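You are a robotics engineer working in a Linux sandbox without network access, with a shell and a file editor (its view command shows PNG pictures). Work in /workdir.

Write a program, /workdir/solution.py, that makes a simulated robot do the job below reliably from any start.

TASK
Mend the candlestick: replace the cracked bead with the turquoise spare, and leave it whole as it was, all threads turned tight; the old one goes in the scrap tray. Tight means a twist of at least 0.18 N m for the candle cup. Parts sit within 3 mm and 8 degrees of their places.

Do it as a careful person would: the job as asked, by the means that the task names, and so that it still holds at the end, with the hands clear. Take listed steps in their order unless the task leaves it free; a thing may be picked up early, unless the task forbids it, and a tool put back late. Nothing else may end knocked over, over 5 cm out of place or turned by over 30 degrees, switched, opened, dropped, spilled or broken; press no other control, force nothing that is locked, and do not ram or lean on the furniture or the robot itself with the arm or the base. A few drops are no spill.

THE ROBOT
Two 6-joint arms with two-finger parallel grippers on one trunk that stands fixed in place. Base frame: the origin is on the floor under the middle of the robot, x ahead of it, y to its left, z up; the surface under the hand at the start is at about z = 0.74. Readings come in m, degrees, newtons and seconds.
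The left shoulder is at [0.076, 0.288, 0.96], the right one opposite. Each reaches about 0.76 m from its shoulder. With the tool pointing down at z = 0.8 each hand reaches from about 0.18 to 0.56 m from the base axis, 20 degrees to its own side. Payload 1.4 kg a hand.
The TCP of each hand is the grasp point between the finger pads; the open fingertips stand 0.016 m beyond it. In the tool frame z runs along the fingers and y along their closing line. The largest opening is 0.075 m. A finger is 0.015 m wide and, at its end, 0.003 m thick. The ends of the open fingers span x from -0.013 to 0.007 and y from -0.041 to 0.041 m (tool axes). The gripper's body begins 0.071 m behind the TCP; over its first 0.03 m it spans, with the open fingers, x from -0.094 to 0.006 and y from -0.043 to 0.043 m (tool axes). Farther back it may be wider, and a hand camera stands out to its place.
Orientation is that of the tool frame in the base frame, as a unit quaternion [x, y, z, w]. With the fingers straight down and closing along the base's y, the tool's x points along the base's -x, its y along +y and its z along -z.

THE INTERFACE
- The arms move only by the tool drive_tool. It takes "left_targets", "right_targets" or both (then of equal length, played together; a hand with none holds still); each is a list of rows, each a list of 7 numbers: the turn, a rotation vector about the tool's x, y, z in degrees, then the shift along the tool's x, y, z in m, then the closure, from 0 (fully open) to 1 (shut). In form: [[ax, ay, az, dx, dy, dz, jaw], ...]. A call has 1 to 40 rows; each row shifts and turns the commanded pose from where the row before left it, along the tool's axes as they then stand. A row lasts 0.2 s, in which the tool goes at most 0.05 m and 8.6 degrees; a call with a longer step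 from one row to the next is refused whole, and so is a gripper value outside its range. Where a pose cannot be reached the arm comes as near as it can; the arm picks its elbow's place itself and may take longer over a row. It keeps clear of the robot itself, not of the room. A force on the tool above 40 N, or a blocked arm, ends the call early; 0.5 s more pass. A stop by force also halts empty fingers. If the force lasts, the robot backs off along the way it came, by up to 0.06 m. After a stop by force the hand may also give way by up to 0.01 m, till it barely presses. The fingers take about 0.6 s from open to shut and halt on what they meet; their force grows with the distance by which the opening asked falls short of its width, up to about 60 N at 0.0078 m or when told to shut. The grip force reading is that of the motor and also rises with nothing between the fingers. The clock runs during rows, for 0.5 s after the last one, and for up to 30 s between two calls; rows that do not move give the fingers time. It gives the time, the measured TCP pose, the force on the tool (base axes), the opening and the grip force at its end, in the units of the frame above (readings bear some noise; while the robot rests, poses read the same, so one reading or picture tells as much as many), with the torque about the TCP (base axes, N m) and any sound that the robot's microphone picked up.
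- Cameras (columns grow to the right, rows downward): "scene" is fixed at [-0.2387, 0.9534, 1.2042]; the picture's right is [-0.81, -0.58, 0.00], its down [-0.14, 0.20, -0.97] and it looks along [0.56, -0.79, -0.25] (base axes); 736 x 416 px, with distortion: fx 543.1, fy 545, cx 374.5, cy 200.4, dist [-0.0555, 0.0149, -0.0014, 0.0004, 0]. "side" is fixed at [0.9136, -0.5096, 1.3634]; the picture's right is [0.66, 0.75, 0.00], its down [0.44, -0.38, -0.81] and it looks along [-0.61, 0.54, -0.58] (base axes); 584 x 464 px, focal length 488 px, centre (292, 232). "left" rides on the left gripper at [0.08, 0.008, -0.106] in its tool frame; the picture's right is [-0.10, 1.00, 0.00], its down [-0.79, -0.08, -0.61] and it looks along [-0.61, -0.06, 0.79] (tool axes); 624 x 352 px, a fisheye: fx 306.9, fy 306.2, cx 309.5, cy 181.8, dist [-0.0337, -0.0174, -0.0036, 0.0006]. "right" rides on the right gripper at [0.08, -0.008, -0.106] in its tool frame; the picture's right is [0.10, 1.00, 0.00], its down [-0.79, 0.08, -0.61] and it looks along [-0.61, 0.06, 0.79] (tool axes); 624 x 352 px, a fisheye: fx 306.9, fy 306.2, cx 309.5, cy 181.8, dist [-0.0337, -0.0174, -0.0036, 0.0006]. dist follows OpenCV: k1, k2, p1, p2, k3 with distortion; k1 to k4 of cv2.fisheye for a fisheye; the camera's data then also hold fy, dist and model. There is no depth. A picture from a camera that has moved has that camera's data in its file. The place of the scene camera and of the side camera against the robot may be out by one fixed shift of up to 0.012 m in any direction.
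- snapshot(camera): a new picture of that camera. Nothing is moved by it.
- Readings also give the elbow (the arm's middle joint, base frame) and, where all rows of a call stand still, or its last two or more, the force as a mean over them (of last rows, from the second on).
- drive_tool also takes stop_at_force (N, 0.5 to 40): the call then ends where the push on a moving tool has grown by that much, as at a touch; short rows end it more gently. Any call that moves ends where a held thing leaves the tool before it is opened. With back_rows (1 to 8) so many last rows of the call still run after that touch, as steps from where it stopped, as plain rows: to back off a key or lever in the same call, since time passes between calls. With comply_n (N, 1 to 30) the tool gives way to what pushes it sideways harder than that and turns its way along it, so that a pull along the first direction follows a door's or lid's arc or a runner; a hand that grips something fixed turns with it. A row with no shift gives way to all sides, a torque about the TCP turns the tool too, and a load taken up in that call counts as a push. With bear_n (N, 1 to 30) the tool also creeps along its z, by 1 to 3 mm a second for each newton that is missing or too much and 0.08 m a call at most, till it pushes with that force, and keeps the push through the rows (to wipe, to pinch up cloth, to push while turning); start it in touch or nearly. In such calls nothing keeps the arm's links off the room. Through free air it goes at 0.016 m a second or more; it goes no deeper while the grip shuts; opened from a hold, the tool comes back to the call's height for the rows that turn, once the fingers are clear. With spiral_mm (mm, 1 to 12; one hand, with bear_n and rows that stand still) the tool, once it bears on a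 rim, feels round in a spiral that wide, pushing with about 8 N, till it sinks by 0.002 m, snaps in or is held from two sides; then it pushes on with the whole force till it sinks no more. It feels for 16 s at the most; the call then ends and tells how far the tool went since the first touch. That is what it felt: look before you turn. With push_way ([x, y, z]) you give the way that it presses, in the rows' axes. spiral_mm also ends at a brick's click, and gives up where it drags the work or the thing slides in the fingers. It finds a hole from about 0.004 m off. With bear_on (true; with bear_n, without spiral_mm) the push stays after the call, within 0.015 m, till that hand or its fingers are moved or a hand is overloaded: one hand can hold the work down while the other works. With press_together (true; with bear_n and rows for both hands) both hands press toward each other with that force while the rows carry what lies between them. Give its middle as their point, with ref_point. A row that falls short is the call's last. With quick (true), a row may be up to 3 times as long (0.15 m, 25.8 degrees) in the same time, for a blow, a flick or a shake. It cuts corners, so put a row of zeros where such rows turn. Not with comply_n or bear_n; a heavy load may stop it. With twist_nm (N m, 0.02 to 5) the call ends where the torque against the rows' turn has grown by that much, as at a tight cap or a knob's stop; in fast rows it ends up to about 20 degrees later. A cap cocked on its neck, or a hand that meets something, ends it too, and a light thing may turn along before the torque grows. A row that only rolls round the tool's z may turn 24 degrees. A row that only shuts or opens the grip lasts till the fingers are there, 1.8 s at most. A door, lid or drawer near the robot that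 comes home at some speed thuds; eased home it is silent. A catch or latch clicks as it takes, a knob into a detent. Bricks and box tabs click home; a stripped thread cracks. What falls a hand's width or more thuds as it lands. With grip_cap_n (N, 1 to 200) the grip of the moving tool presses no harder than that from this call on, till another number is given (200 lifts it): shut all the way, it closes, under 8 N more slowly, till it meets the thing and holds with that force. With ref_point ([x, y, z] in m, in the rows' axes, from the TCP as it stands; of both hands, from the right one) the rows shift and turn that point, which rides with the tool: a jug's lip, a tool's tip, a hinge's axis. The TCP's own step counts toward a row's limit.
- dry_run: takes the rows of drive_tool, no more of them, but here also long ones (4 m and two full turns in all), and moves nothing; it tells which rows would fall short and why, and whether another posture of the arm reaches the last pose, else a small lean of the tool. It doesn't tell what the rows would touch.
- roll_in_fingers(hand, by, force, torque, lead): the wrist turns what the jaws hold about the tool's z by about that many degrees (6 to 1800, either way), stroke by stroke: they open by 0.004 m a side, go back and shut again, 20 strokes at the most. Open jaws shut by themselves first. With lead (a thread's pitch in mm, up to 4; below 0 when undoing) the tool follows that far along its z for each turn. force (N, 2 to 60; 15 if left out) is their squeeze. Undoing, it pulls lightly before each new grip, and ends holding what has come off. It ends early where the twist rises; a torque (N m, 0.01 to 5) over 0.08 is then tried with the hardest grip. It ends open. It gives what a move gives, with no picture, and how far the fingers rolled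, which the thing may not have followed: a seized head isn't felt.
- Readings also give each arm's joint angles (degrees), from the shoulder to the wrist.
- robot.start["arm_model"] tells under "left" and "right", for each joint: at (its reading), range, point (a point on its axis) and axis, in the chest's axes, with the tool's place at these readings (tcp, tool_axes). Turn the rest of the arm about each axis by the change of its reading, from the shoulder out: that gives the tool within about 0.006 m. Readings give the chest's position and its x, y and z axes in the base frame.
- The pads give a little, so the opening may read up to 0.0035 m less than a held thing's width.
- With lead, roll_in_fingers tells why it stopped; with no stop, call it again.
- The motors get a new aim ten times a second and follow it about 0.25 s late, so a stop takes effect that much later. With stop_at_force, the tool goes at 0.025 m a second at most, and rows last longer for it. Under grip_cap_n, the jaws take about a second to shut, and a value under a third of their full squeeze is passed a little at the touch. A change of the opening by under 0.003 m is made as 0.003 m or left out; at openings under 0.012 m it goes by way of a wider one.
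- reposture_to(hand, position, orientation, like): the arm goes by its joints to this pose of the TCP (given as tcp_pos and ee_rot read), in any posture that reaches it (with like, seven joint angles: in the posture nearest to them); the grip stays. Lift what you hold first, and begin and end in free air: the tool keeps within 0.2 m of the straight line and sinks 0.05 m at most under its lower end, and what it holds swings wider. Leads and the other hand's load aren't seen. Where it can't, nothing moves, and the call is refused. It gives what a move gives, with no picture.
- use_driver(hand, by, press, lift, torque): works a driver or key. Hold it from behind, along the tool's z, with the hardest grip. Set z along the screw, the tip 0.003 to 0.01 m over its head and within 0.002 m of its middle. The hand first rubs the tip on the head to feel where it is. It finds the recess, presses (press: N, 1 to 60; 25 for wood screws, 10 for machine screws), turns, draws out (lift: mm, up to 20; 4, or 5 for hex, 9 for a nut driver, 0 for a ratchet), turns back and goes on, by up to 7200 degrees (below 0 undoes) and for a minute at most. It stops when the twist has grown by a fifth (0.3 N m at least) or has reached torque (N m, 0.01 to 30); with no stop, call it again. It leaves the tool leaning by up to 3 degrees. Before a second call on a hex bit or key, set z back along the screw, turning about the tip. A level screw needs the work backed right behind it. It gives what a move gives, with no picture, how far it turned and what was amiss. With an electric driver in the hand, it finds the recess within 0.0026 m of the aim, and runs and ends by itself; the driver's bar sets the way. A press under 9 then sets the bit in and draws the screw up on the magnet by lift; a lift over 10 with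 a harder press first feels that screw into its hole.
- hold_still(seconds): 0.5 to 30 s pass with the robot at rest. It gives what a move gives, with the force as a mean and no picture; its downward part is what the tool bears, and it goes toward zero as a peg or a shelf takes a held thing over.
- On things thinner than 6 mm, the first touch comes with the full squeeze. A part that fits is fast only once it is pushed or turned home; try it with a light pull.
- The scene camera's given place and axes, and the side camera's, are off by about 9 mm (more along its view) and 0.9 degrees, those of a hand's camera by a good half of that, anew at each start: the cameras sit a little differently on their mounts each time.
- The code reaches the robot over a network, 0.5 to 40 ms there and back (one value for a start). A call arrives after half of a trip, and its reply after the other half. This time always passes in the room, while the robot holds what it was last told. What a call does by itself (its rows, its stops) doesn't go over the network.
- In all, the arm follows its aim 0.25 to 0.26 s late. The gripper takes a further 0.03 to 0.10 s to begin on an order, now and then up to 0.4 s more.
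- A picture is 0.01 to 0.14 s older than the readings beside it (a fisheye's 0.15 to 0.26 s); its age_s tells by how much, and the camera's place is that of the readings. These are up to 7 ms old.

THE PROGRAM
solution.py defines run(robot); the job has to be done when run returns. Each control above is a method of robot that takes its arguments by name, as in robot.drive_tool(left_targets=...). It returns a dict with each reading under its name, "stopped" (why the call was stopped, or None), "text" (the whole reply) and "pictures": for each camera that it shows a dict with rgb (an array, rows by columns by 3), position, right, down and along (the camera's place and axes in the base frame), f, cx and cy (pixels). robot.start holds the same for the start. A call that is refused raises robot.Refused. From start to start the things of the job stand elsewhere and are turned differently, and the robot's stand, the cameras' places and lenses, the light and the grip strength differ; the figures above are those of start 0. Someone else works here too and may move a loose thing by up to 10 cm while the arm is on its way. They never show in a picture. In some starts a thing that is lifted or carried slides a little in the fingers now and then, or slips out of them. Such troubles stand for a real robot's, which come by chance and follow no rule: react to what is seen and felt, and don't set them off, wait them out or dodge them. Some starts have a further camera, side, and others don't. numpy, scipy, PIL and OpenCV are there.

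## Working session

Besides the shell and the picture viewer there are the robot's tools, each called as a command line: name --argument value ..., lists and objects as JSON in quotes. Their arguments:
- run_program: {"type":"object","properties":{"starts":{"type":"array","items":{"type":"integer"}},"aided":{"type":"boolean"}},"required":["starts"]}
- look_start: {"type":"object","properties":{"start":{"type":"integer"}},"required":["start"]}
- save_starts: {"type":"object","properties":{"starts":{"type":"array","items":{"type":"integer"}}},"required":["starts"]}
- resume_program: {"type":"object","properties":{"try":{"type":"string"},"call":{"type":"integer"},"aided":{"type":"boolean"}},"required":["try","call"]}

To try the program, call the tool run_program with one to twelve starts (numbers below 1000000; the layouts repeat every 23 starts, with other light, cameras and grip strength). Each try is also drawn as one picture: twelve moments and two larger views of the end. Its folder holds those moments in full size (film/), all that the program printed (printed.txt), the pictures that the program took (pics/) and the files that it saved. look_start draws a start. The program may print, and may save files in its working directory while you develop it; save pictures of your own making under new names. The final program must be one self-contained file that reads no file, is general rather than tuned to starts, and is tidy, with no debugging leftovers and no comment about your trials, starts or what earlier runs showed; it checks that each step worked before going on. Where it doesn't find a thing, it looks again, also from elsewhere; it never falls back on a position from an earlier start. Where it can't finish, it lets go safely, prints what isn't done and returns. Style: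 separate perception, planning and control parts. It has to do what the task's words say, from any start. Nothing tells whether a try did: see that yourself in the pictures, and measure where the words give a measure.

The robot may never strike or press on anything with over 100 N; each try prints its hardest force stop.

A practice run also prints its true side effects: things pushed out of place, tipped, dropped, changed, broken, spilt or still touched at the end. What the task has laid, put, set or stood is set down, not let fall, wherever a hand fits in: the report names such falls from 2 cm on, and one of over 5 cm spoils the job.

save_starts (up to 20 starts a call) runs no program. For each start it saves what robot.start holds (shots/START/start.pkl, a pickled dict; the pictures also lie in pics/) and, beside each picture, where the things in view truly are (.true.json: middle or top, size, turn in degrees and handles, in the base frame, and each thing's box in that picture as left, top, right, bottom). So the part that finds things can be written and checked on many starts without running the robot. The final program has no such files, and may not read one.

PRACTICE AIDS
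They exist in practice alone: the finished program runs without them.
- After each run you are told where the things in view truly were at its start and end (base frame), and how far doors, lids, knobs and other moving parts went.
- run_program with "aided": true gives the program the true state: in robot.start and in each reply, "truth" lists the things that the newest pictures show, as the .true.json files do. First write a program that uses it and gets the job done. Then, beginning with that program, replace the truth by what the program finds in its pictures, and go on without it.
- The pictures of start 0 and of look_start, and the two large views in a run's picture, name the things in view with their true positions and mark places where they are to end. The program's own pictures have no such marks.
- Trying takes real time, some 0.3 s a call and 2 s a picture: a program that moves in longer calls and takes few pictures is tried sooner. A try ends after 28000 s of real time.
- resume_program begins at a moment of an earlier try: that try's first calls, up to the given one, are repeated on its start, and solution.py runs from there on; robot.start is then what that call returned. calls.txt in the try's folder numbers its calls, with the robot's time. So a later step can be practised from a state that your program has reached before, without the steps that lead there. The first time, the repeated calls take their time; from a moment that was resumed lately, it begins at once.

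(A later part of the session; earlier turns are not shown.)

```bash
cd /workdir; ls; ls src dev runs; cat src/a_base.py
```

```text
a1.py
a10.py
a11.py
a2.py
a3.py
a4.py
a5.py
a6.py
a7.py
a8.py
a9.py
dev
lst.py
pics
runs
shots
solution.py
src
start0
dev:
cal0.py
e1.py
e2.py
e3.py
e3b.py
edges.pkl
lib0.py
obs10.pkl
obs44.pkl
obs8.pkl
plot.py
vis0.py

runs:
003_start3
004_start10
004_start44
004_start8
005_start10
005_start8

src:
a_base.py
b_see.py
c_plan.py
d_arm.py
"""Mend the candlestick: swap its cracked bead for the turquoise spare.

The file has four parts: the shapes of the things, perception (contour fits in the
pictures), planning (arm model, calibration, clearance) and control (arm moves and the job).
Lengths are in metres and angles in radians unless a name or comment says otherwise.
"""
from collections import namedtuple

import cv2
import numpy as np
from scipy.spatial.transform import Rotation

MM = 1e-3
DEG = np.pi / 180
UP = np.array([0.0, 0.0, 1.0])
TABLE_Z = 0.74          # rough height of the table; calibration refines it
MAX_OPENING = 0.075


class Trouble(Exception):
    """A step could not be done."""


def rot(vector):
    return Rotation.from_rotvec(vector).as_matrix()


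def rot_log(matrix):
    return Rotation.from_matrix(matrix).as_rotvec()


def frame(position, rotation=np.eye(3)):
    pose = np.eye(4)
    pose[:3, :3], pose[:3, 3] = rotation, position
    return pose


def inverse(pose):
    return frame(-pose[:3, :3].T @ pose[:3, 3], pose[:3, :3].T)


def apply(pose, points):
    return points @ pose[:3, :3].T + pose[:3, 3]


def turn_about(point, vector):
    rotation = rot(vector)
    return frame(point - rotation @ point, rotation)


def unit(vectors):
    return vectors / (np.linalg.norm(vectors, axis=-1, keepdims=True) + 1e-12)


def ramp(value, zero, one):
    return np.clip((value - zero) / (one - zero), 0, 1)


def heading(angle):
    return np.array([np.cos(angle), np.sin(angle), 0.0])


def flat_distance(a, b):
    return np.linalg.norm((np.asarray(a) - b)[..., :2], axis=-1)


def angle_between(a, b):
    return np.arccos(np.clip(unit(a) @ unit(b), -1, 1))


# ======================================================================================
# Shapes
# ======================================================================================

RING = np.linspace(0, 2 * np.pi, 72, endpoint=False)


def rings(profile):
    """Points of the surface that a profile of (radius, height) pairs sweeps round z."""
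    r, z = np.asarray(profile, float).T
    return np.stack([np.outer(r, np.cos(RING)), np.outer(r, np.sin(RING)),
                     np.outer(z, np.ones_like(RING))], -1).reshape(-1, 3)


def ball_profile(diameter, height):
    z = diameter / 2 * np.sin(np.linspace(-1, 1, 13) * np.arcsin(height / diameter))
    return np.c_[np.sqrt(diameter ** 2 / 4 - z ** 2), z + height / 2]


class Part:
    """A convex turned part. Its frame lies in the middle of its underside; sizes come in mm."""

    def __init__(self, name, profile, colour, seat, hole=None):
        profile = np.array(profile, float) * MM
        self.name, self.colour = name, colour
        self.seat = seat * MM                       # height of its underside in the candlestick
        self.radius, self.height = profile.max(0)
        self.surface = rings(profile)
        self.hole = None if hole is None else rings([np.array(hole) * MM])


FOOT = Part("foot", [(49, 0), (50, 1), (50, 20), (48, 22)], "dark", 0)
COLLAR = Part("collar", [(22, 0), (20, 5), (12, 12)], "brass", 22)
SPACER = Part("brass spacer", [(12, 0), (14, 4), (14, 8), (12, 12)], "brass", 34)
GLOBE = Part("lapis globe", ball_profile(44, 37), "blue", 46)
CRACKED = Part("cracked bead", ball_profile(36, 30), "teal", 83, (4, 29))
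SPARE = Part("turquoise spare", ball_profile(36, 30), "teal", 83, (4, 29))
RONDELLE = Part("rondelle", [(11, 0), (13.5, 3), (14.5, 7), (13.5, 11), (11, 14)], "pale", 113, (4, 14))
PAN = Part("drip pan", [(12, 0), (28, 3), (28, 12)], "brass", 127, (4, 12))
CUP = Part("candle cup", [(10, 0), (13.5, 3), (14, 18), (14, 34)], "brass", 139, (11, 34))
STEM = [FOOT, COLLAR, SPACER, GLOBE]
ROD_TOP = 148 * MM

# Outline of one finger as its camera sees it, from the outer heel over the tip to the inner
# heel (tool axes; y counts from the pad).
FINGER = MM * np.array([[7.7, 22.7, -50.6], [7.5, 7.5, -13.6], [7.4, 2.7, 14.1], [6.7, 0, 14.0],
                        [-3.8, 0, 13.9], [-16.5, 0, 0.6], [-38.5, 0, -33.2]])
FINGER_HEEL = MM * np.array([[8, 27, -57], [8, 29, -68], [8, -1, -68], [-60, -1, -68]])
FINGER_REACH = 16 * MM
```

```bash
cd /workdir; cat src/b_see.py
```

```text
# ======================================================================================
# Perception
# ======================================================================================

Fit = namedtuple("Fit", "pose pivot information score count")


class Picture:
    """A camera picture, white-balanced on the grey surroundings, with its lens."""

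    def __init__(self, data):
        self.height, self.width = data["rgb"].shape[:2]
        self.focal = np.array([data["f"], data.get("fy", data["f"])])
        self.centre = np.array([data["cx"], data["cy"]])
        self.dist = np.array(data.get("dist", np.zeros(5)), float)
        self.fisheye = data.get("model") == "fisheye"
        axes = Rotation.from_matrix(np.c_[data["right"], data["down"], data["along"]])
        self.pose = frame(data["position"], axes.as_matrix())   # refined later for hand cameras
        self.hidden = np.zeros((self.height, self.width), np.uint8)
        rgb = data["rgb"].astype(np.float32)
        coarse = cv2.GaussianBlur(rgb, (0, 0), 2)[::4, ::4].reshape(-1, 3)
        level = coarse.mean(1)
        grey = coarse[(level > 0.3 * np.percentile(level, 90)) & (np.ptp(coarse, axis=1) < 0.35 * level)]
        rgb /= np.median(grey if len(grey) else coarse, axis=0) + 1e-3
        self.colours = cv2.GaussianBlur(rgb, (0, 0), 0.6)
        self.linear = cv2.GaussianBlur(rgb ** 2.2, (0, 0), 0.6)
        self.maps = {}

    def project(self, points, pose=None):
        """Pixels of points; pose is the camera's in the points' frame."""
        p = apply(inverse(self.pose if pose is None else pose), points)
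        if self.fisheye:
            radius = np.hypot(p[..., 0], p[..., 1]) + 1e-12
            angle = np.arctan2(radius, p[..., 2])
            bent = angle * np.polyval([*self.dist[::-1], 1], np.minimum(angle, 1.3) ** 2)
            return self.centre + self.focal * p[..., :2] * (bent / radius)[..., None]
        depth = np.maximum(p[..., 2], 1e-3)
        x, y = p[..., 0] / depth, p[..., 1] / depth
        r2 = np.minimum(x * x + y * y, 2.0)
        k1, k2, p1, p2, k3 = self.dist
        gain = np.polyval([k3, k2, k1, 1], r2)
        return self.centre + self.focal * np.stack([x * gain + 2 * p1 * x * y + p2 * (r2 + 2 * x * x),
                                                    y * gain + 2 * p2 * x * y + p1 * (r2 + 2 * y * y)], -1)

    def on_plane(self, pixels, z):
        """Where the rays through these pixels meet the level plane at height z (NaN if nowhere)."""
        matrix = np.array([[self.focal[0], 0, self.centre[0]], [0, self.focal[1], self.centre[1]], [0, 0, 1]])
        undistort = cv2.fisheye.undistortPoints if self.fisheye else cv2.undistortPoints
        flat = undistort(np.asarray(pixels, float).reshape(-1, 1, 2), matrix, self.dist)[:, 0]
        rays = unit(np.c_[flat, np.ones(len(flat))]) @ self.pose[:3, :3].T
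        fall = np.where(rays[:, 2] < -0.05, rays[:, 2], np.nan)
        return self.pose[:3, 3] + rays * ((z - self.pose[2, 3]) / fall)[:, None]

    def shows(self, pixels):
        """Which pixels lie in the picture and aren't hidden by the hand."""
        inside = np.all((pixels > 4) & (pixels < [self.width - 5, self.height - 5]), axis=-1)
        column, row = np.round(pixels[inside]).astype(int).T
        inside[inside] = self.hidden[row, column] == 0
        return inside

    def likeness(self, colour):
        """For each pixel, how much it looks like this colour (0 to 1)."""
        if colour not in self.maps:
            image = cv2.GaussianBlur(self.colours, (0, 0), 0.8)
            r, g, b = np.moveaxis(image / (image.max(2, keepdims=True) + 0.12), 2, 0)
            self.maps[colour] = {
                "brass": lambda: ramp(np.minimum(r - b, 2.5 * (g - b)), 0.12, 0.4),
                "blue": lambda: ramp(b - np.maximum(r, g), 0.08, 0.3),
                "teal": lambda: ramp(np.minimum(g - r, 2 * (b - r)), 0.1, 0.35) * ramp(g - 0.55 * b, 0, 0.15),
                "red": lambda: ramp(r - np.maximum(g, b), 0.25, 0.45) * ramp(g - b, 0.25, 0.12),
                "pale": lambda: ramp(np.ptp([r, g, b], axis=0), 0.3, 0.12),
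                "dark": lambda: ramp(image.mean(2), 1.6, 0),
            }[colour]().astype(np.float32)
        return self.maps[colour]


def sample(image, pixels):
    grid = pixels.reshape(len(pixels), -1, 2).astype(np.float32)
    values = cv2.remap(image, grid[..., 0], grid[..., 1], cv2.INTER_LINEAR, borderMode=cv2.BORDER_REPLICATE)
    return values.reshape(pixels.shape[:-1] + image.shape[2:])


def paint(mask, polygon, margin):
    corners = [np.round(np.clip(polygon, -3000, 3000) * 8).astype(np.int32)]
    cv2.fillPoly(mask, corners, 1, shift=3)
    cv2.polylines(mask, corners, True, 1, 2 * margin, shift=3)


def find_edges(picture, pixels, normals, colour, reach):
    """Along each normal, the offset (px) and quality of the edge where this colour ends."""
    steps = np.arange(-reach - 3, reach + 3.1, 0.5)
    across = np.c_[-normals[:, 1], normals[:, 0]]
    grid = (pixels[:, None, None] + steps[:, None, None] * normals[:, None, None]
            + np.array([-1, 0, 1])[:, None] * across[:, None, None])
    steps = steps[6:-6]

    def slopes(image):
        values = sample(image, grid).mean(2)
        return values[:, 8:-4] - values[:, 4:-8]

    slope = slopes(picture.colours)
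    light = slope.mean(2)
    strength = np.sqrt(light ** 2 + 4 * ((slope - light[..., None]) ** 2).mean(2))
    likeness = sample(picture.likeness(colour), grid).mean(2)
    if colour == "dark":
        strength, gate = np.maximum(light, 0), ramp(likeness[:, 2:-10] - likeness[:, 10:-2], 0, 0.12)
    elif colour == "pale":
        gate = likeness[:, 1:-11]
    else:
        gate = ramp(likeness[:, 1:-11] - likeness[:, 11:-1], 0.1, 0.6)
    peak = np.zeros(strength.shape, bool)
    peak[:, 1:-1] = (strength[:, 1:-1] >= strength[:, :-2]) & (strength[:, 1:-1] > strength[:, 2:])
    quality = gate * ramp(strength, 0.03, 0.15) * peak
    rows = np.arange(len(pixels))
    best = np.argmax(quality * np.sqrt(strength) * np.exp(-(steps / reach) ** 2), axis=1)

    # Blur is symmetric in linear light, and hue isn't misled by shadows: refine there.
    slope = slopes(picture.linear)
    change = slope[rows, best]
    if colour not in ("dark", "pale"):
        change = change - 0.95 * change.mean(1, keepdims=True)
    strength = np.einsum("nkc,nc->nk", slope, change)
    near = np.abs(np.arange(len(steps)) - best[:, None]) <= 2
    top = np.clip(np.argmax(np.where(near, strength, -np.inf), axis=1), 1, len(steps) - 2)
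    a, b, c = (strength[rows, top + k] for k in (-1, 0, 1))
    return steps[top] + 0.25 * np.clip((a - c) / np.minimum(a - 2 * b + c, -1e-9), -1, 1), quality[rows, best]


def robust_step(jacobian, offsets, quality, reach, prior, pull):
    """One outlier-proof least-squares step; also gives its information and the residuals."""
    step = np.zeros(jacobian.shape[1])
    for widen in (3, 3, 1, 1, 1, 1, 1):
        residuals = offsets - jacobian @ step
        weights = 0.3 * quality / (1 + (residuals / (widen * max(0.5, reach / 5))) ** 2) ** 1.5
        information = jacobian.T @ (jacobian * weights[:, None])
        step = np.linalg.solve(information + prior, jacobian.T @ (weights * offsets) + prior @ pull)
    return step, information, offsets - jacobian @ step


def silhouette(picture, points, camera):
    """Evenly spaced outline points of a convex body: in its frame, as pixels, and their normals."""
    rays = points - camera[:3, 3]
    ahead = unit(rays.mean(0))
    right = unit(np.cross(camera[:3, 1], ahead))
    flat = np.c_[rays @ right, rays @ np.cross(ahead, right)] / (rays @ ahead)[:, None]
    hull = cv2.convexHull((flat * 1000).astype(np.float32), returnPoints=False)[:, 0]
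    hull = np.r_[hull, hull[0]]
    length = np.r_[0, np.cumsum(np.linalg.norm(np.diff(flat[hull], axis=0), axis=1))]
    spots = np.linspace(0, length[-1], int(np.clip(length[-1] * picture.focal[0] / 2.5, 16, 160)), endpoint=False)
    outline = np.stack([np.interp(spots, length, points[hull, k]) for k in range(3)], 1)
    pixels = picture.project(outline, camera)
    normals = unit(np.roll(pixels, -1, 0) - np.roll(pixels, 1, 0))[:, ::-1] * [1, -1]
    return outline, pixels, normals * np.sign(np.sum(normals * (pixels - pixels.mean(0))))


def visible_contours(picture, parts, camera):
    """The unhidden outline pieces of one part, or of several stacked as in the candlestick."""
    covered = np.zeros_like(picture.hidden)
    eye = camera[2, 3] + parts[0].seat
    pieces = []
    for part in sorted(parts, key=lambda p: max(p.seat - eye, eye - p.seat - p.height)):
        lift = UP * (part.seat - parts[0].seat)
        curves = [(*silhouette(picture, part.surface + lift, camera), part.colour)]
        if part is parts[-1] and part.hole is not None and eye > part.seat + part.height + 0.02:
            curves.append((*silhouette(picture, part.hole + lift, camera), "dark"))
        for points, pixels, normals, colour in curves:
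            seen = picture.shows(pixels)
            column, row = np.round(pixels[seen]).astype(int).T
            seen[seen] = covered[row, column] == 0
            if seen.any():
                pieces.append((points[seen], pixels[seen], normals[seen], colour))
        paint(covered, curves[0][1], 2)
    return pieces


def pose_offset(pose, other, pivot):
    """Shift of the pivot and lean of the axis that take one pose of a turned body to another."""
    relative = inverse(pose) @ other
    return np.r_[apply(relative, pivot) - pivot, -relative[1, 2], relative[0, 2]]


def fit_parts(picture, parts, guess, reach=10, lean=1 * DEG, rise=3 * MM, shift=0.03):
    """Fit the parts' outlines to the picture. Lean, rise and shift say how sure the guess is."""
    pivot = UP * (parts[-1].seat + parts[-1].height - parts[0].seat) / 2
    prior = np.diag(np.array([shift, shift, rise, lean, lean]) ** -2.0)
    pose = guess

    def nudged(step):
        return pose @ frame(step[:3]) @ turn_about(pivot, [step[3], step[4], 0])

    for span in [s for s in (24, 20, 16, 16, 12, 10, 8, 6, 4) if s <= reach] + [3, 3, 2.5, 2.5]:
        pieces = visible_contours(picture, parts, inverse(pose) @ picture.pose)
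        if not pieces:
            return Fit(guess, pivot, np.zeros((5, 5)), 0.0, 0)
        points, pixels, normals = (np.vstack([piece[k] for piece in pieces]) for k in range(3))
        offsets, quality = np.hstack([find_edges(picture, *piece[1:], span) for piece in pieces])
        jacobian = np.stack([np.sum((picture.project(apply(nudged(d), points)) - pixels) * normals, 1)
                             for d in np.eye(5) * 1e-5], 1) / 1e-5
        step, information, residuals = robust_step(jacobian, offsets, quality, span, prior,
                                                   pose_offset(pose, guess, pivot))
        pose = nudged(step)
    support = quality * (np.abs(residuals) < 1)
    return Fit(pose, pivot, information, support.mean(), support.sum())


def finger_outline(opening):
    """Points along both fingers' outlines and the outlines' directions there (tool frame)."""
    points, directions = [], []
    for side in (1, -1):
        corners = (FINGER + [0, opening / 2, 0]) * [1, side, 1]
        for a, b in zip(corners, corners[1:]):
            count = max(2, int(np.linalg.norm(b - a) / (2 * MM)))
            points += [a + (b - a) * (k + 0.5) / count for k in range(count)]
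            directions += [(b - a) * side] * count
    return np.array(points), np.array(directions)


def fit_mount(shots, guess):
    """The hand camera's pose in the tool frame, from (picture, opening) pairs; and the fit's score."""
    prior = np.diag(np.array([5 * MM] * 3 + [0.5 * DEG] * 3) ** -2.0)

    def mount(x):
        return frame(guess[:3, 3] + x[:3], rot(x[3:]) @ guess[:3, :3])

    def refine(x):
        for reach in (20, 16, 12, 8, 6, 4, 3, 3):
            jacobians, edges = [], []
            for picture, opening in shots:
                points, directions = finger_outline(opening)
                pixels = picture.project(points, mount(x))
                normals = unit(picture.project(points + directions * 0.01, mount(x)) - pixels)[:, ::-1] * [-1, 1]
                edges.append(find_edges(picture, pixels, normals, "dark", reach))
                jacobians.append(np.stack([np.sum((picture.project(points, mount(x + d)) - pixels) * normals, 1)
                                           for d in np.eye(6) * 1e-5], 1) / 1e-5)
            offsets, quality = np.hstack(edges)
            step, _, residuals = robust_step(np.vstack(jacobians), offsets, quality, reach, prior, -x)
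            x = x + step
        return mount(x), np.mean(quality * (np.abs(residuals) < 0.7))

    starts = [np.zeros(6)] + [sign * 6 * MM * axis for axis in np.eye(6)[:3] for sign in (1, -1)]
    return max(map(refine, starts), key=lambda result: result[1])


def hide_hand(picture, mount, opening):
    """Mark the fingers, the gripper's body and the lens's black corners as hidden."""
    picture.hidden[:] = 1
    cv2.circle(picture.hidden, tuple(np.round(picture.centre).astype(int)), int(picture.focal[0] * 0.98), 0, -1)
    for side in (1, -1):
        corners = (np.vstack([FINGER, FINGER_HEEL[::-1]]) + [0, opening / 2, 0]) * [1, side, 1]
        edge = np.vstack([np.linspace(a, b, 5) for a, b in zip(corners, np.roll(corners, -1, 0))])
        paint(picture.hidden, picture.project(edge, mount), 3)
    rack = picture.project(np.linspace([8 * MM, -0.06, -0.064], [8 * MM, 0.06, -0.064], 15), mount)
    paint(picture.hidden, np.vstack([rack, rack[::-1] + [0, 200]]), 3)


def blobs(picture, colour, least=20):
    """The pixels of each patch of this colour, largest first."""
    mask = (picture.likeness(colour) > 0.55) & (picture.hidden == 0)
    _, labels, stats, _ = cv2.connectedComponentsWithStats(mask.astype(np.uint8))
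    order = np.argsort(-stats[1:, cv2.CC_STAT_AREA])[:12] + 1
    return [np.argwhere(labels == k)[:, ::-1].astype(float) for k in order if stats[k, cv2.CC_STAT_AREA] >= least]


def blob_places(picture, part, floor_z, smallest=0.6):
    """Places on the plane floor_z where a patch has the colour and about the size of this part."""
    places = []
    for pixels in blobs(picture, part.colour):
        middle, radius = cv2.minEnclosingCircle(pixels.astype(np.float32))
        place = picture.on_plane(middle, floor_z + part.height / 2)[0]
        size = radius * np.linalg.norm(place - picture.pose[:3, 3]) / picture.focal[0] / part.radius
        if smallest < size < 1.6:
            places.append(place - UP * part.height / 2)
    return places


def find_candlestick(picture, parts, table_z, doubt):
    """The best fit of the stacked parts anywhere on the table; doubt is that of the camera's angles."""
    fits = []
    for place in blob_places(picture, GLOBE, table_z + GLOBE.seat):
        guess = frame(place - UP * GLOBE.seat)
        fit = fit_parts(picture, parts, guess, 16, doubt, 3 * MM + 0.3 * doubt)
        standing = abs(fit.pose[2, 3] - table_z) < 0.01 + 0.6 * doubt
        if standing and angle_between(fit.pose[:3, 2], UP) < 2 * DEG + 3 * doubt and fit.score > 0.4:
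            fits.append(fit)
    return max(fits, key=lambda fit: fit.count, default=None)
```

```bash
cd /workdir; cat src/c_plan.py src/d_arm.py; cat dev/e3.py dev/e3b.py
```

```text
# ======================================================================================
# Planning
# ======================================================================================

JOINTS = [0, 1, 3, 4, 5, 6]     # the entries of a joint reading that really move
POINTING_DOWN = np.diag([-1.0, 1.0, -1.0])


def attitude(yaw, tilt):
    """Tool axes with the fingers closing level, pointing down and by tilt toward the heading yaw."""
    return rot(UP * yaw) @ rot([0, -tilt, 0]) @ POINTING_DOWN


class Chain:
    """An arm's kinematics, with the errors by which the real tool differs from the readings."""

    # Spread of: joint zeros, skew of each axis, sag per N m of load, and play of each joint.
    SPREAD = np.r_[[3 * DEG] * 6, [1 * DEG] * 3, [0.35 * DEG] * 15,
                   [0.15 * DEG] * 3, [1.5 * DEG] * 3, [0.04 * DEG] * 6]
    USUAL = np.r_[np.zeros(30), DEG * np.array([0.11, 0.02, 0.02, 0.04, 0.08, 0.04])]

    def __init__(self, model, chest, errors=None):
        self.model, self.chest = model, chest
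        self.axes = unit(np.array(model["axis"], float)[JOINTS]) @ chest[:3, :3].T
        self.points = apply(chest, np.array(model["point"])[JOINTS])
        self.zero = np.radians(model["at"])[JOINTS]
        self.limits = np.radians(model["range"])[JOINTS].T
        self.home = chest @ frame(model["tcp"], Rotation.from_matrix(np.array(model["tool_axes"]).T).as_matrix())
        self.errors = np.zeros(len(self.SPREAD)) if errors is None else errors
        self.skews = [turn_about(p, v) for p, v in zip(self.points, self.errors[6:24].reshape(6, 3))]
        self.base = self.points[0]

    def with_errors(self, errors):
        return Chain(self.model, self.chest, errors)

    def links(self, q):
        """The tool's pose, and each joint's axis and place."""
        pose, axes, points = np.eye(4), [], []
        for turn, skew, axis, point in zip(rot(self.axes * (q - self.zero)[:, None]), self.skews,
                                           self.axes, self.points):
            pose = pose @ skew
            axes.append(pose[:3, :3] @ axis)
            points.append(apply(pose, point))
            pose = pose @ frame(point - turn @ point, turn)
        return pose @ self.home, np.array(axes), np.array(points)

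    def forward(self, q, slack=0.0):
        """The tool's pose and Jacobian; slack (-1 to 1) is the side to which each joint last pushed."""
        q = q + self.errors[:6] - self.errors[30:] * slack
        pose, axes, points = self.links(q)
        if self.errors[24:30].any():
            middles = np.vstack([(points[1:4] + points[2:5]) / 2, points[5], apply(pose, np.array([-0.04, 0, -0.09]))])
            weights = 9.81 * np.array([1.4, 1.0, 0.45, 0.4, 0.6]) * (np.arange(5) >= np.arange(6)[:, None] - 1)
            levers = weights @ middles - weights.sum(1)[:, None] * points
            pose, axes, points = self.links(q + self.errors[24:30] * np.sum(axes * np.cross(UP, levers), 1))
        return pose, np.vstack([np.cross(axes, pose[:3, 3] - points).T, axes.T])

    def solve(self, goal, seed, slack=0.0, margin=0.0):
        """Joint angles near the seed that put the tool at the goal, or None."""
        q = seed
        for _ in range(25):
            pose, jacobian = self.forward(q, slack)
            error = np.r_[goal[:3, 3] - pose[:3, 3], rot_log(goal[:3, :3] @ pose[:3, :3].T)]
            if np.abs(error).max() < 2e-6:
                return q if self.room(q) >= margin else None
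            step = np.linalg.solve(jacobian.T @ jacobian + 1e-6 * np.eye(6), jacobian.T @ error)
            q = q + step * min(1.0, 0.5 / np.abs(step).max())
            q[2] = max(q[2], 16 * DEG)
        return None

    def room(self, q):
        """The angle left to the nearest joint limit, or to a nearly straight elbow."""
        return min(np.min(q - self.limits[0]), np.min(self.limits[1] - q), q[2] - 26 * DEG)

    def bearing(self, place):
        return np.arctan2(place[1] - self.base[1], place[0] - self.base[0])

    def posture(self, goal, margin=3 * DEG):
        """Joint angles for a tool pose, in the arm's usual posture, or None."""
        bearing = self.bearing(goal[:3, 3])
        side = rot(-UP * bearing) @ goal[:3, 1]
        seed = np.radians([0, 20, 95, 50, 90, 0])
        seed[0] = bearing * np.sign(self.axes[0, 2])
        seed[5] = np.arctan2(side[0], side[1]) * np.sign(self.axes[0, 2])
        return self.solve(goal, seed, margin=margin)


def calibrate(chain, mount, sightings, foot):
    """Estimate the arm's errors and the candlestick's place from (q, slack, fit in camera axes)."""
    spread = np.r_[Chain.SPREAD, 0.05, 0.05, 0.015]
    usual = np.r_[Chain.USUAL, foot[:2], TABLE_Z]
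    floor = np.diag(np.array([0.5 * MM] * 3 + [0.15 * DEG] * 2) ** 2)
    whiteners = [np.linalg.cholesky(np.linalg.inv(np.linalg.inv(fit.information + np.eye(5)) + floor)).T
                 for _, _, fit in sightings]

    def residuals(x):
        trial = chain.with_errors(x[:-3])
        return np.concatenate([w @ pose_offset(trial.forward(q, slack)[0] @ mount @ fit.pose, frame(x[-3:]), fit.pivot)
                               for w, (q, slack, fit) in zip(whiteners, sightings)])

    x = np.r_[chain.errors, foot]
    for round_ in range(4):
        r = residuals(x)
        if round_ < 2:
            jacobian = np.stack([residuals(x + d) - r for d in np.diag(spread) * 1e-3], 1) / 1e-3
        weights = np.repeat(1 / (1 + (round_ > 0) * np.mean(r.reshape(-1, 5) ** 2, axis=1) / 4), 5)
        x = x - spread * np.linalg.solve(jacobian.T @ (jacobian * weights[:, None]) + np.eye(len(x)),
                                         jacobian.T @ (weights * r) + (x - usual) / spread)
    return chain.with_errors(x[:-3]), x[-3:]


# ======================================================================================
# Control: one arm
# ======================================================================================

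class Stopped(Trouble):
    """The robot ended a move early."""


class Arm:
    """Moves one arm in calibrated coordinates and makes up for the friction in its joints."""

    def __init__(self, robot, side):
        self.robot, self.side = robot, side
        chest = frame(np.round(robot.start["chest position"], 3), np.array(robot.start["chest axes"]).T)
        self.nominal = Chain(robot.start["arm_model"][side], chest)
        self.chain = self.nominal.with_errors(Chain.USUAL)
        self.mount = None                   # the camera's pose in the tool frame, once measured
        self.table_z = TABLE_Z
        self.jaw = 0.0
        self.slack = np.zeros(6)
        self.band = DEG * np.array([0.33, 0.9, 0.75, 0.45, 0.38, 0.45])     # how far a joint trails its command
        self.sag = DEG * np.array([0, 0.2, 0, 0, 0, 0])                     # the middle of that dead band
        self.read(robot.start)
        self.command = self.q
        self.in_step = False                # whether self.command is known to be the robot's

    def read(self, reply):
        value = lambda name: reply[f"{self.side}_{name}"]
        pose = frame(value("tcp_pos"), Rotation.from_quat(value("ee_rot")).as_matrix())
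        coarse = np.radians(value("joint angles"))[JOINTS]
        model, jacobian = self.nominal.forward(coarse)
        weights = 1 / np.array([0.1 * MM] * 3 + [0.05 * DEG] * 3)
        error = weights * np.r_[pose[:3, 3] - model[:3, 3], rot_log(pose[:3, :3] @ model[:3, :3].T)]
        jacobian = jacobian * weights[:, None]
        self.q = coarse + np.linalg.solve(jacobian.T @ jacobian + np.eye(6) / (0.04 * DEG) ** 2, jacobian.T @ error)
        self.opening, self.squeeze = value("grip_width"), value("gripper_force")
        self.force, self.torque = np.array(value("contact_force")), np.array(value("wrist_torque"))

    @property
    def pose(self):
        return self.chain.forward(self.q, self.slack)[0]

    @property
    def position(self):
        return self.pose[:3, 3]

    def synchronise(self):
        """Set the robot's commanded pose to where the arm stands."""
        self.command = np.clip(self.q - self.sag, self.nominal.limits[0] + DEG, self.nominal.limits[1] - DEG)
        pose = self.nominal.forward(self.command)[0]
        like = np.zeros(7)
        like[JOINTS] = np.degrees(self.command)
        self.read(self.robot.reposture_to(hand=self.side, position=pose[:3, 3].tolist(), like=like.tolist(),
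                                          orientation=Rotation.from_matrix(pose[:3, :3]).as_quat().tolist()))
        self.in_step = True

    def send(self, commands, jaws=None, **options):
        """Play commanded joint angles, one set a row."""
        if not self.in_step:
            self.synchronise()
        commands = np.clip(commands, self.nominal.limits[0] + 0.3 * DEG, self.nominal.limits[1] - 0.3 * DEG)
        jaws = [self.jaw] * len(commands) if jaws is None else jaws
        rows, last = [], self.nominal.forward(self.command)[0]
        for q, jaw in zip(commands, jaws):
            pose = self.nominal.forward(q)[0]
            step = inverse(last) @ pose
            turn, shift = rot_log(step[:3, :3]), step[:3, 3]
            pieces = int(max(np.linalg.norm(turn) / (8.4 * DEG), np.linalg.norm(shift) / 0.048)) + 1
            rows += [[*np.degrees(turn / pieces), *(rot(-turn * k / pieces) @ shift / pieces), jaw]
                     for k in range(pieces)]
            last = pose
        self.command, self.jaw = commands[-1], jaws[-1]
        for first in range(0, len(rows), 40):
            reply = self.robot.drive_tool(**{f"{self.side}_targets": np.array(rows[first:first + 40]).tolist()}, **options)
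            self.read(reply)
            if reply["stopped"] or "out of reach" in reply["text"]:
                self.in_step = False
                raise Stopped(reply["stopped"] or "a pose is out of reach")

    def follow(self, path, jaws=None, learn=True, **options):
        """Run through joint angles, leading each joint by its dead band in the way it moves."""
        path = np.array(path)
        start = self.q
        steps = np.diff(np.vstack([start, path]), axis=0)
        lead = np.zeros_like(path)
        for k, step in enumerate(steps):
            lead[k] = np.clip((lead[k - 1] if k else 0) + step / (0.1 * DEG), -1, 1)
        commands = list(path + lead * self.band - self.sag)
        commands += [commands[-1]] * 2 + [path[-1] + 0.3 * lead[-1] * self.band - self.sag]
        self.send(commands, None if jaws is None else list(jaws) + [jaws[-1]] * 3, **options)
        for step in list(steps[:-1]) + [steps[-1] + self.q - path[-1]]:
            self.slack = np.clip(self.slack + step / Chain.USUAL[30:], -1, 1)
        if learn:
            miss = np.clip(self.q - path[-1], -0.5 * DEG, 0.5 * DEG) * (np.abs(path[-1] - start) > 0.3 * DEG)
            self.sag = self.sag + 0.2 * miss
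            self.band = np.clip(self.band - 0.2 * miss * lead[-1], 0.1 * DEG, 1.6 * DEG)

    def line(self, goal, stride=0.025, swing=6 * DEG):
        """Joint angles along the straight way from the present pose to the goal."""
        start = self.pose
        shift, turn = goal[:3, 3] - start[:3, 3], rot_log(goal[:3, :3] @ start[:3, :3].T)
        count = int(max(np.linalg.norm(shift) / stride, np.linalg.norm(turn) / swing)) + 1
        return self.trace([frame(start[:3, 3] + s * shift, rot(s * turn) @ start[:3, :3])
                           for s in np.arange(1, count + 1) / count])

    def trace(self, poses):
        path, q, slack = [], self.q, self.slack
        for pose in poses:
            reached = self.chain.solve(pose, q, slack)
            if reached is None:
                raise Trouble(f"the {self.side} arm can't reach {np.round(pose[:3, 3], 3)}")
            slack = np.clip(slack + (reached - q) / Chain.USUAL[30:], -1, 1)
            q = reached
            path.append(q)
        return path

    def swing_to(self, q):
        """Go to joint angles by the shortest joint move."""
        count = int(np.max(np.abs(q - self.q) / (DEG * np.array([4, 4, 6, 7, 7, 8])))) + 2
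        ease = np.sin(np.arange(1, count + 1) / count * np.pi / 2)
        self.follow(self.q + np.outer((np.arange(1, count + 1) / count + ease) / 2, q - self.q))

    def move(self, goal, stride=0.025, **options):
        self.follow(self.line(goal, stride), **options)

    def settle(self, goal, sideways=0.5 * MM, upward=1.2 * MM, tries=8):
        """Creep up to the goal; the last millimetres are made by the wrist, which sticks least."""
        for _ in range(tries):
            pose, jacobian = self.chain.forward(self.q, self.slack)
            error = goal[:3, 3] - pose[:3, 3]
            lean = np.linalg.norm(rot_log(goal[:3, :3] @ pose[:3, :3].T))
            if abs(error[2]) > upward or np.linalg.norm(error) > 4 * MM or lean > 1.3 * DEG:
                self.move(goal)
            elif np.linalg.norm(error[:2]) > sideways:
                q = self.q.copy()
                q[3:5] += np.linalg.solve(jacobian[:2, 3:5], error[:2])
                self.follow([q])
            else:
                return True
        return False

    def set_opening(self, opening):
        self.send([self.command] * 2, [1 - min(opening, MAX_OPENING) / MAX_OPENING] * 2)

    def grip(self, force):
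        self.send([self.command] * 4, [1.0] * 4, grip_cap_n=force)

    def snapshot(self):
        """A picture from this hand's camera, placed by the calibrated model."""
        picture = Picture(self.robot.snapshot(camera=self.side)["pictures"][self.side])
        if self.mount is not None:
            picture.pose = self.pose @ self.mount
            hide_hand(picture, self.mount, self.opening)
        return picture

import pickle
np.set_printoptions(precision=2,suppress=True,linewidth=200)
def prepare(arm,foot,FULL):
    ch=arm.chain;b=ch.bearing(foot);u=heading(b);S=[];shots=[]
    def view(yaw,tilt,back,z):
        for t in range(tilt,45,3):
            q=arm.chain.posture(frame([*(foot-heading(b+yaw*DEG)*back)[:2],z],attitude(b+yaw*DEG,t*DEG)))
            if q is not None: arm.swing_to(q);return True
    view(0,15,.12,1.0)
    for w in(.075,.05,.025):
        arm.set_opening(w);arm.send([arm.command]);p=arm.snapshot();shots.append((p,arm.opening))
    arm.mount,sc=fit_mount(shots,inverse(arm.nominal.forward(arm.q)[0])@p.pose);print('mount',sc,arm.mount[:3,3]*1e3)
    arm.set_opening(.075)
    for i,v in enumerate([(0,15,.12,1.0),(0,12,.04,.97),(50,12,.03,.96),(-50,12,.03,.96),(-20,15,.15,.88),(25,10,.15,.84),(0,12,.02,.95)]):
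        if not view(*v): continue
        p=arm.snapshot();f=find_candlestick(p,FULL,arm.table_z,4*DEG if i==0 else 1.5*DEG)
        if f is None: print('miss',v);continue
        print(v,round(f.score,2),(apply(f.pose,f.pivot)-f.pivot-foot)*1e3,np.degrees(f.pose[:2,2]))
        S.append((arm.q,arm.slack,f._replace(pose=inverse(p.pose)@f.pose)))
        arm.chain,foot=calibrate(arm.chain,arm.mount,S,foot);arm.table_z=foot[2]
    print('foot',foot*1e3,np.degrees(arm.chain.errors[:9]))
    return foot
def save(name,arm,**k):
    d=dict(arm.__dict__);d.pop('robot');d['chain']=arm.chain.errors;d['nominal']=(arm.nominal.model,arm.nominal.chest);pickle.dump((d,k),open(name,'wb'))
def load(robot,name):
    d,k=pickle.load(open(name,'rb'));a=Arm.__new__(Arm);a.__dict__=d;a.robot=robot;a.nominal=Chain(*d['nominal']);a.chain=a.nominal.with_errors(d['chain']);return a,k
FULL=STEM+[CRACKED,RONDELLE,PAN,CUP]
def truth(robot,cam='side'):
    T={t['name']:t for t in robot.snapshot(camera=cam)['truth'] if 'centre' in t}
    return ' | '.join(f"{n.split()[-1]} {T[n]['centre']} y{T[n].get('yaw')} t{T[n].get('tilt')}" for n in('candlestick foot','drip pan','candle cup') if n in T)
def run(robot):
    arm=Arm(robot,'right');foot=np.array([t for t in robot.start['truth'] if t['name']=='candlestick foot'][0]['centre']);foot[2]=.74
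    foot=prepare(arm,foot,FULL);b=arm.chain.bearing(foot);rng=np.random.default_rng(0)
    n=[0];s0=arm.send
    def send(*a,**k): n[0]+=1;return s0(*a,**k)
    arm.send=send
    for k in range(8):
        G=frame(foot+UP*.215+rng.uniform(-1,1,3)*[.01,.01,.005],attitude(b,14*DEG));n[0]=0
        arm.move(G);e0=(arm.position-G[:3,3])*1e3;ok=arm.settle(G)
        p=arm.snapshot();f=fit_parts(p,FULL,frame(foot),6,.4*DEG,1.5*MM)
        print('first',e0,'settle',ok,n[0],(arm.position-G[:3,3])*1e3,'seen',(apply(f.pose,UP*.15)-UP*.15-foot)*1e3,round(f.score,2),arm.slack)
    print(np.degrees(arm.band),np.degrees(arm.sag))
    del arm.send
    save('a.pkl',arm,foot=foot);print(truth(robot))
```

```bash
cd /workdir; cat shots/10/pics/*side.true.json | head -c 5000; echo; cat runs/005_start10/printed.txt; tail -5 runs/005_start10/calls.txt; ls runs/005_start10
```

```text
{"time_s": 0.0, "things": [{"name": "candlestick foot", "centre": [0.474, -0.112, 0.814], "size": [0.1, 0.1, 0.148], "yaw": 50.0, "tilt": 0, "foot_top_z": [0.74, 0.888], "box": [170, 235, 222, 277]}, {"name": "brass spacer", "centre": [0.474, -0.112, 0.78], "size": [0.028, 0.028, 0.012], "yaw": 50.0, "tilt": 0, "foot_top_z": [0.774, 0.786], "box": [187, 243, 201, 250]}, {"name": "lapis globe", "centre": [0.474, -0.112, 0.804], "size": [0.044, 0.044, 0.037], "yaw": 50.0, "tilt": 0, "foot_top_z": [0.786, 0.823], "box": [180, 226, 204, 246]}, {"name": "turquoise spare", "centre": [0.382, -0.258, 0.759], "size": [0.036, 0.036, 0.03], "yaw": 95.0, "tilt": 0, "foot_top_z": [0.744, 0.774], "box": [215, 190, 231, 206]}, {"name": "howlite rondelle", "centre": [0.474, -0.112, 0.86], "size": [0.029, 0.029, 0.014], "yaw": 50.0, "tilt": 0, "foot_top_z": [0.853, 0.867]}, {"name": "drip pan", "centre": [0.474, -0.112, 0.873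], "size": [0.056, 0.056, 0.012], "yaw": 50.0, "tilt": 0, "foot_top_z": [0.867, 0.879], "box": [171, 196, 202, 219]}, {"name": "candle cup", "centre": [0.474, -0.112, 0.896], "size": [0.028, 0.028, 0.034], "yaw": 50.0, "tilt": 0, "foot_top_z": [0.879, 0.913], "box": [175, 186, 194, 209]}, {"name": "cracked bead", "centre": [0.474, -0.112, 0.838], "size": [0.036, 0.036, 0.03], "yaw": 50.0, "tilt": 0, "foot_top_z": [0.823, 0.853], "box": [180, 216, 199, 232]}, {"name": "scrap tray", "top": [0.391, 0.233, 0.744], "size": [0.114, 0.094], "yaw": -81.0}, {"name": "scrap tray", "centre": [0.391, 0.233, 0.755], "size": [0.12, 0.1, 0.03], "yaw": -81.0, "tilt": 0, "foot_top_z": [0.74, 0.77], "box": [248, 347, 336, 440]}, {"name": "malachite spare", "centre": [0.388, -0.321, 0.756], "size": [0.03, 0.03, 0.025], "yaw": 95.0, "tilt": 0, "foot_top_z": [0.744, 0.769], "box": [208, 176, 221, 189]}, {"name": "spares dish", "centre": [0.388, -0.317, 0.746], "size": [0.19, 0.09, 0.012], "yaw": -85.0, "tilt": 0, "foot_top_z": [0.74, 0.752], "box": [186, 159, 244, 217]}, {"name": "amethyst spare", "centre": [0.394, -0.381, 0.756], "size": [0.03, 0.03, 0.025], "yaw": 95.0, "tilt": 0, "foot_top_z": [0.744, 0.769], "box": [200, 162, 213, 174]}, {"name": "polishing cloth", "centre": [0.53, 0.5, 0.758], "corners": [[0.466, 0.515, 0.77], [0.46, 0.379, 0.744], [0.605, 0.428, 0.741], [0.577, 0.6, 0.757]], "top_z": 0.806, "own_corners": [[0.582, 0.576, 0.741], [0.531, 0.583, 0.748], [0.507, 0.406, 0.741], [0.613, 0.486, 0.753]], "lies_open": 0.29}]}
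mount 0.8460907075874274 [  79.86  -11.12 -108.1 ]
(0, 15, 0.12, 1.0) 0.8 [9.08 5.59 8.86] [-1.64 -0.37]
(0, 12, 0.04, 0.97) 0.73 [-0.95  1.33 -2.17] [-0.37 -0.28]
(50, 12, 0.03, 0.96) 0.7 [-0.15  0.33 -0.09] [-0.77  0.31]
(-50, 12, 0.03, 0.96) 0.7 [ 0.31 -0.35 -0.51] [ 0.44 -0.78]
(-20, 15, 0.15, 0.88) 0.81 [-1.67  0.07  2.  ] [ 0.59 -0.32]
(25, 10, 0.15, 0.84) 0.77 [ 0.04  0.75 -1.38] [0.1  0.73]
(0, 12, 0.02, 0.95) 0.7 [ 1.07  0.45 -0.7 ] [ 0.09 -0.08]
foot [ 459.94 -110.01  746.77] [ 0.01 -0.96  1.2   2.39 -1.14 -0.49 -0.36 -1.31  0.  ]
first [-0.54  0.68  1.28] settle True 5 [ 0.3  -0.07  0.09] seen [ 0.81  1.04 -0.14] 0.66 [ 1.  -1.  -1.   1.   1.  -0.9]
first [-3.47 -0.61 -1.48] settle True 5 [-0.14 -0.2   0.22] seen [ 0.87  0.16 -0.55] 0.68 [ 0.62 -1.    1.   -1.   -1.    0.53]
first [0.58 1.78 1.24] settle True 3 [-0.24 -0.08  1.12] seen [ 0.73 -0.37 -0.19] 0.63 [-0.55  1.   -1.    1.   -0.95 -1.  ]
first [-0.43 -0.33  0.08] settle True 2 [0.14 0.19 0.39] seen [-0.3  -0.52  0.6 ] 0.6 [-1.    1.   -1.   -1.   -1.    0.55]
first [ 0.36 -1.19 -2.79] settle False 9 [-0.28 -0.43 -1.11] seen [ 0.22  0.21 -0.08] 0.66 [-0.36 -0.91  0.06 -1.   -0.44 -0.43]
first [-0.31 -0.34 -2.47] settle False 9 [-0.15 -0.36  1.51] seen [ 0.11  0.67 -0.35] 0.66 [ 0.71  0.37  0.18 -1.    1.   -0.77]
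first [-0.3   1.16 -2.42] settle True 5 [ 0.16 -0.13 -0.14] seen [ 0.55  0.07 -0.4 ] 0.67 [ 0.29 -1.   -1.    1.    1.   -1.  ]
first [-0.03 -0.7  -0.58] settle True 2 [ 0.36 -0.31 -0.76] seen [-0.04  0.36 -0.57] 0.68 [ 0.06 -1.    1.   -1.   -1.    1.  ]
[0.26 1.02 0.45 0.37 0.43 0.37] [ 0.01  0.09  0.32 -0.07  0.05  0.02]
foot [0.474, -0.112, 0.814] y50.0 t0 | pan [0.474, -0.112, 0.873] y50.0 t0 | cup [0.474, -0.112, 0.896] y50.0 t0
71 84.6 s snapshot
72 86.0 s drive_tool
73 87.5 s drive_tool
74 87.5 s snapshot
75 87.6 s snapshot
a.pkl
calls.txt
film
film.png
pics
printed.txt
solution.py
```

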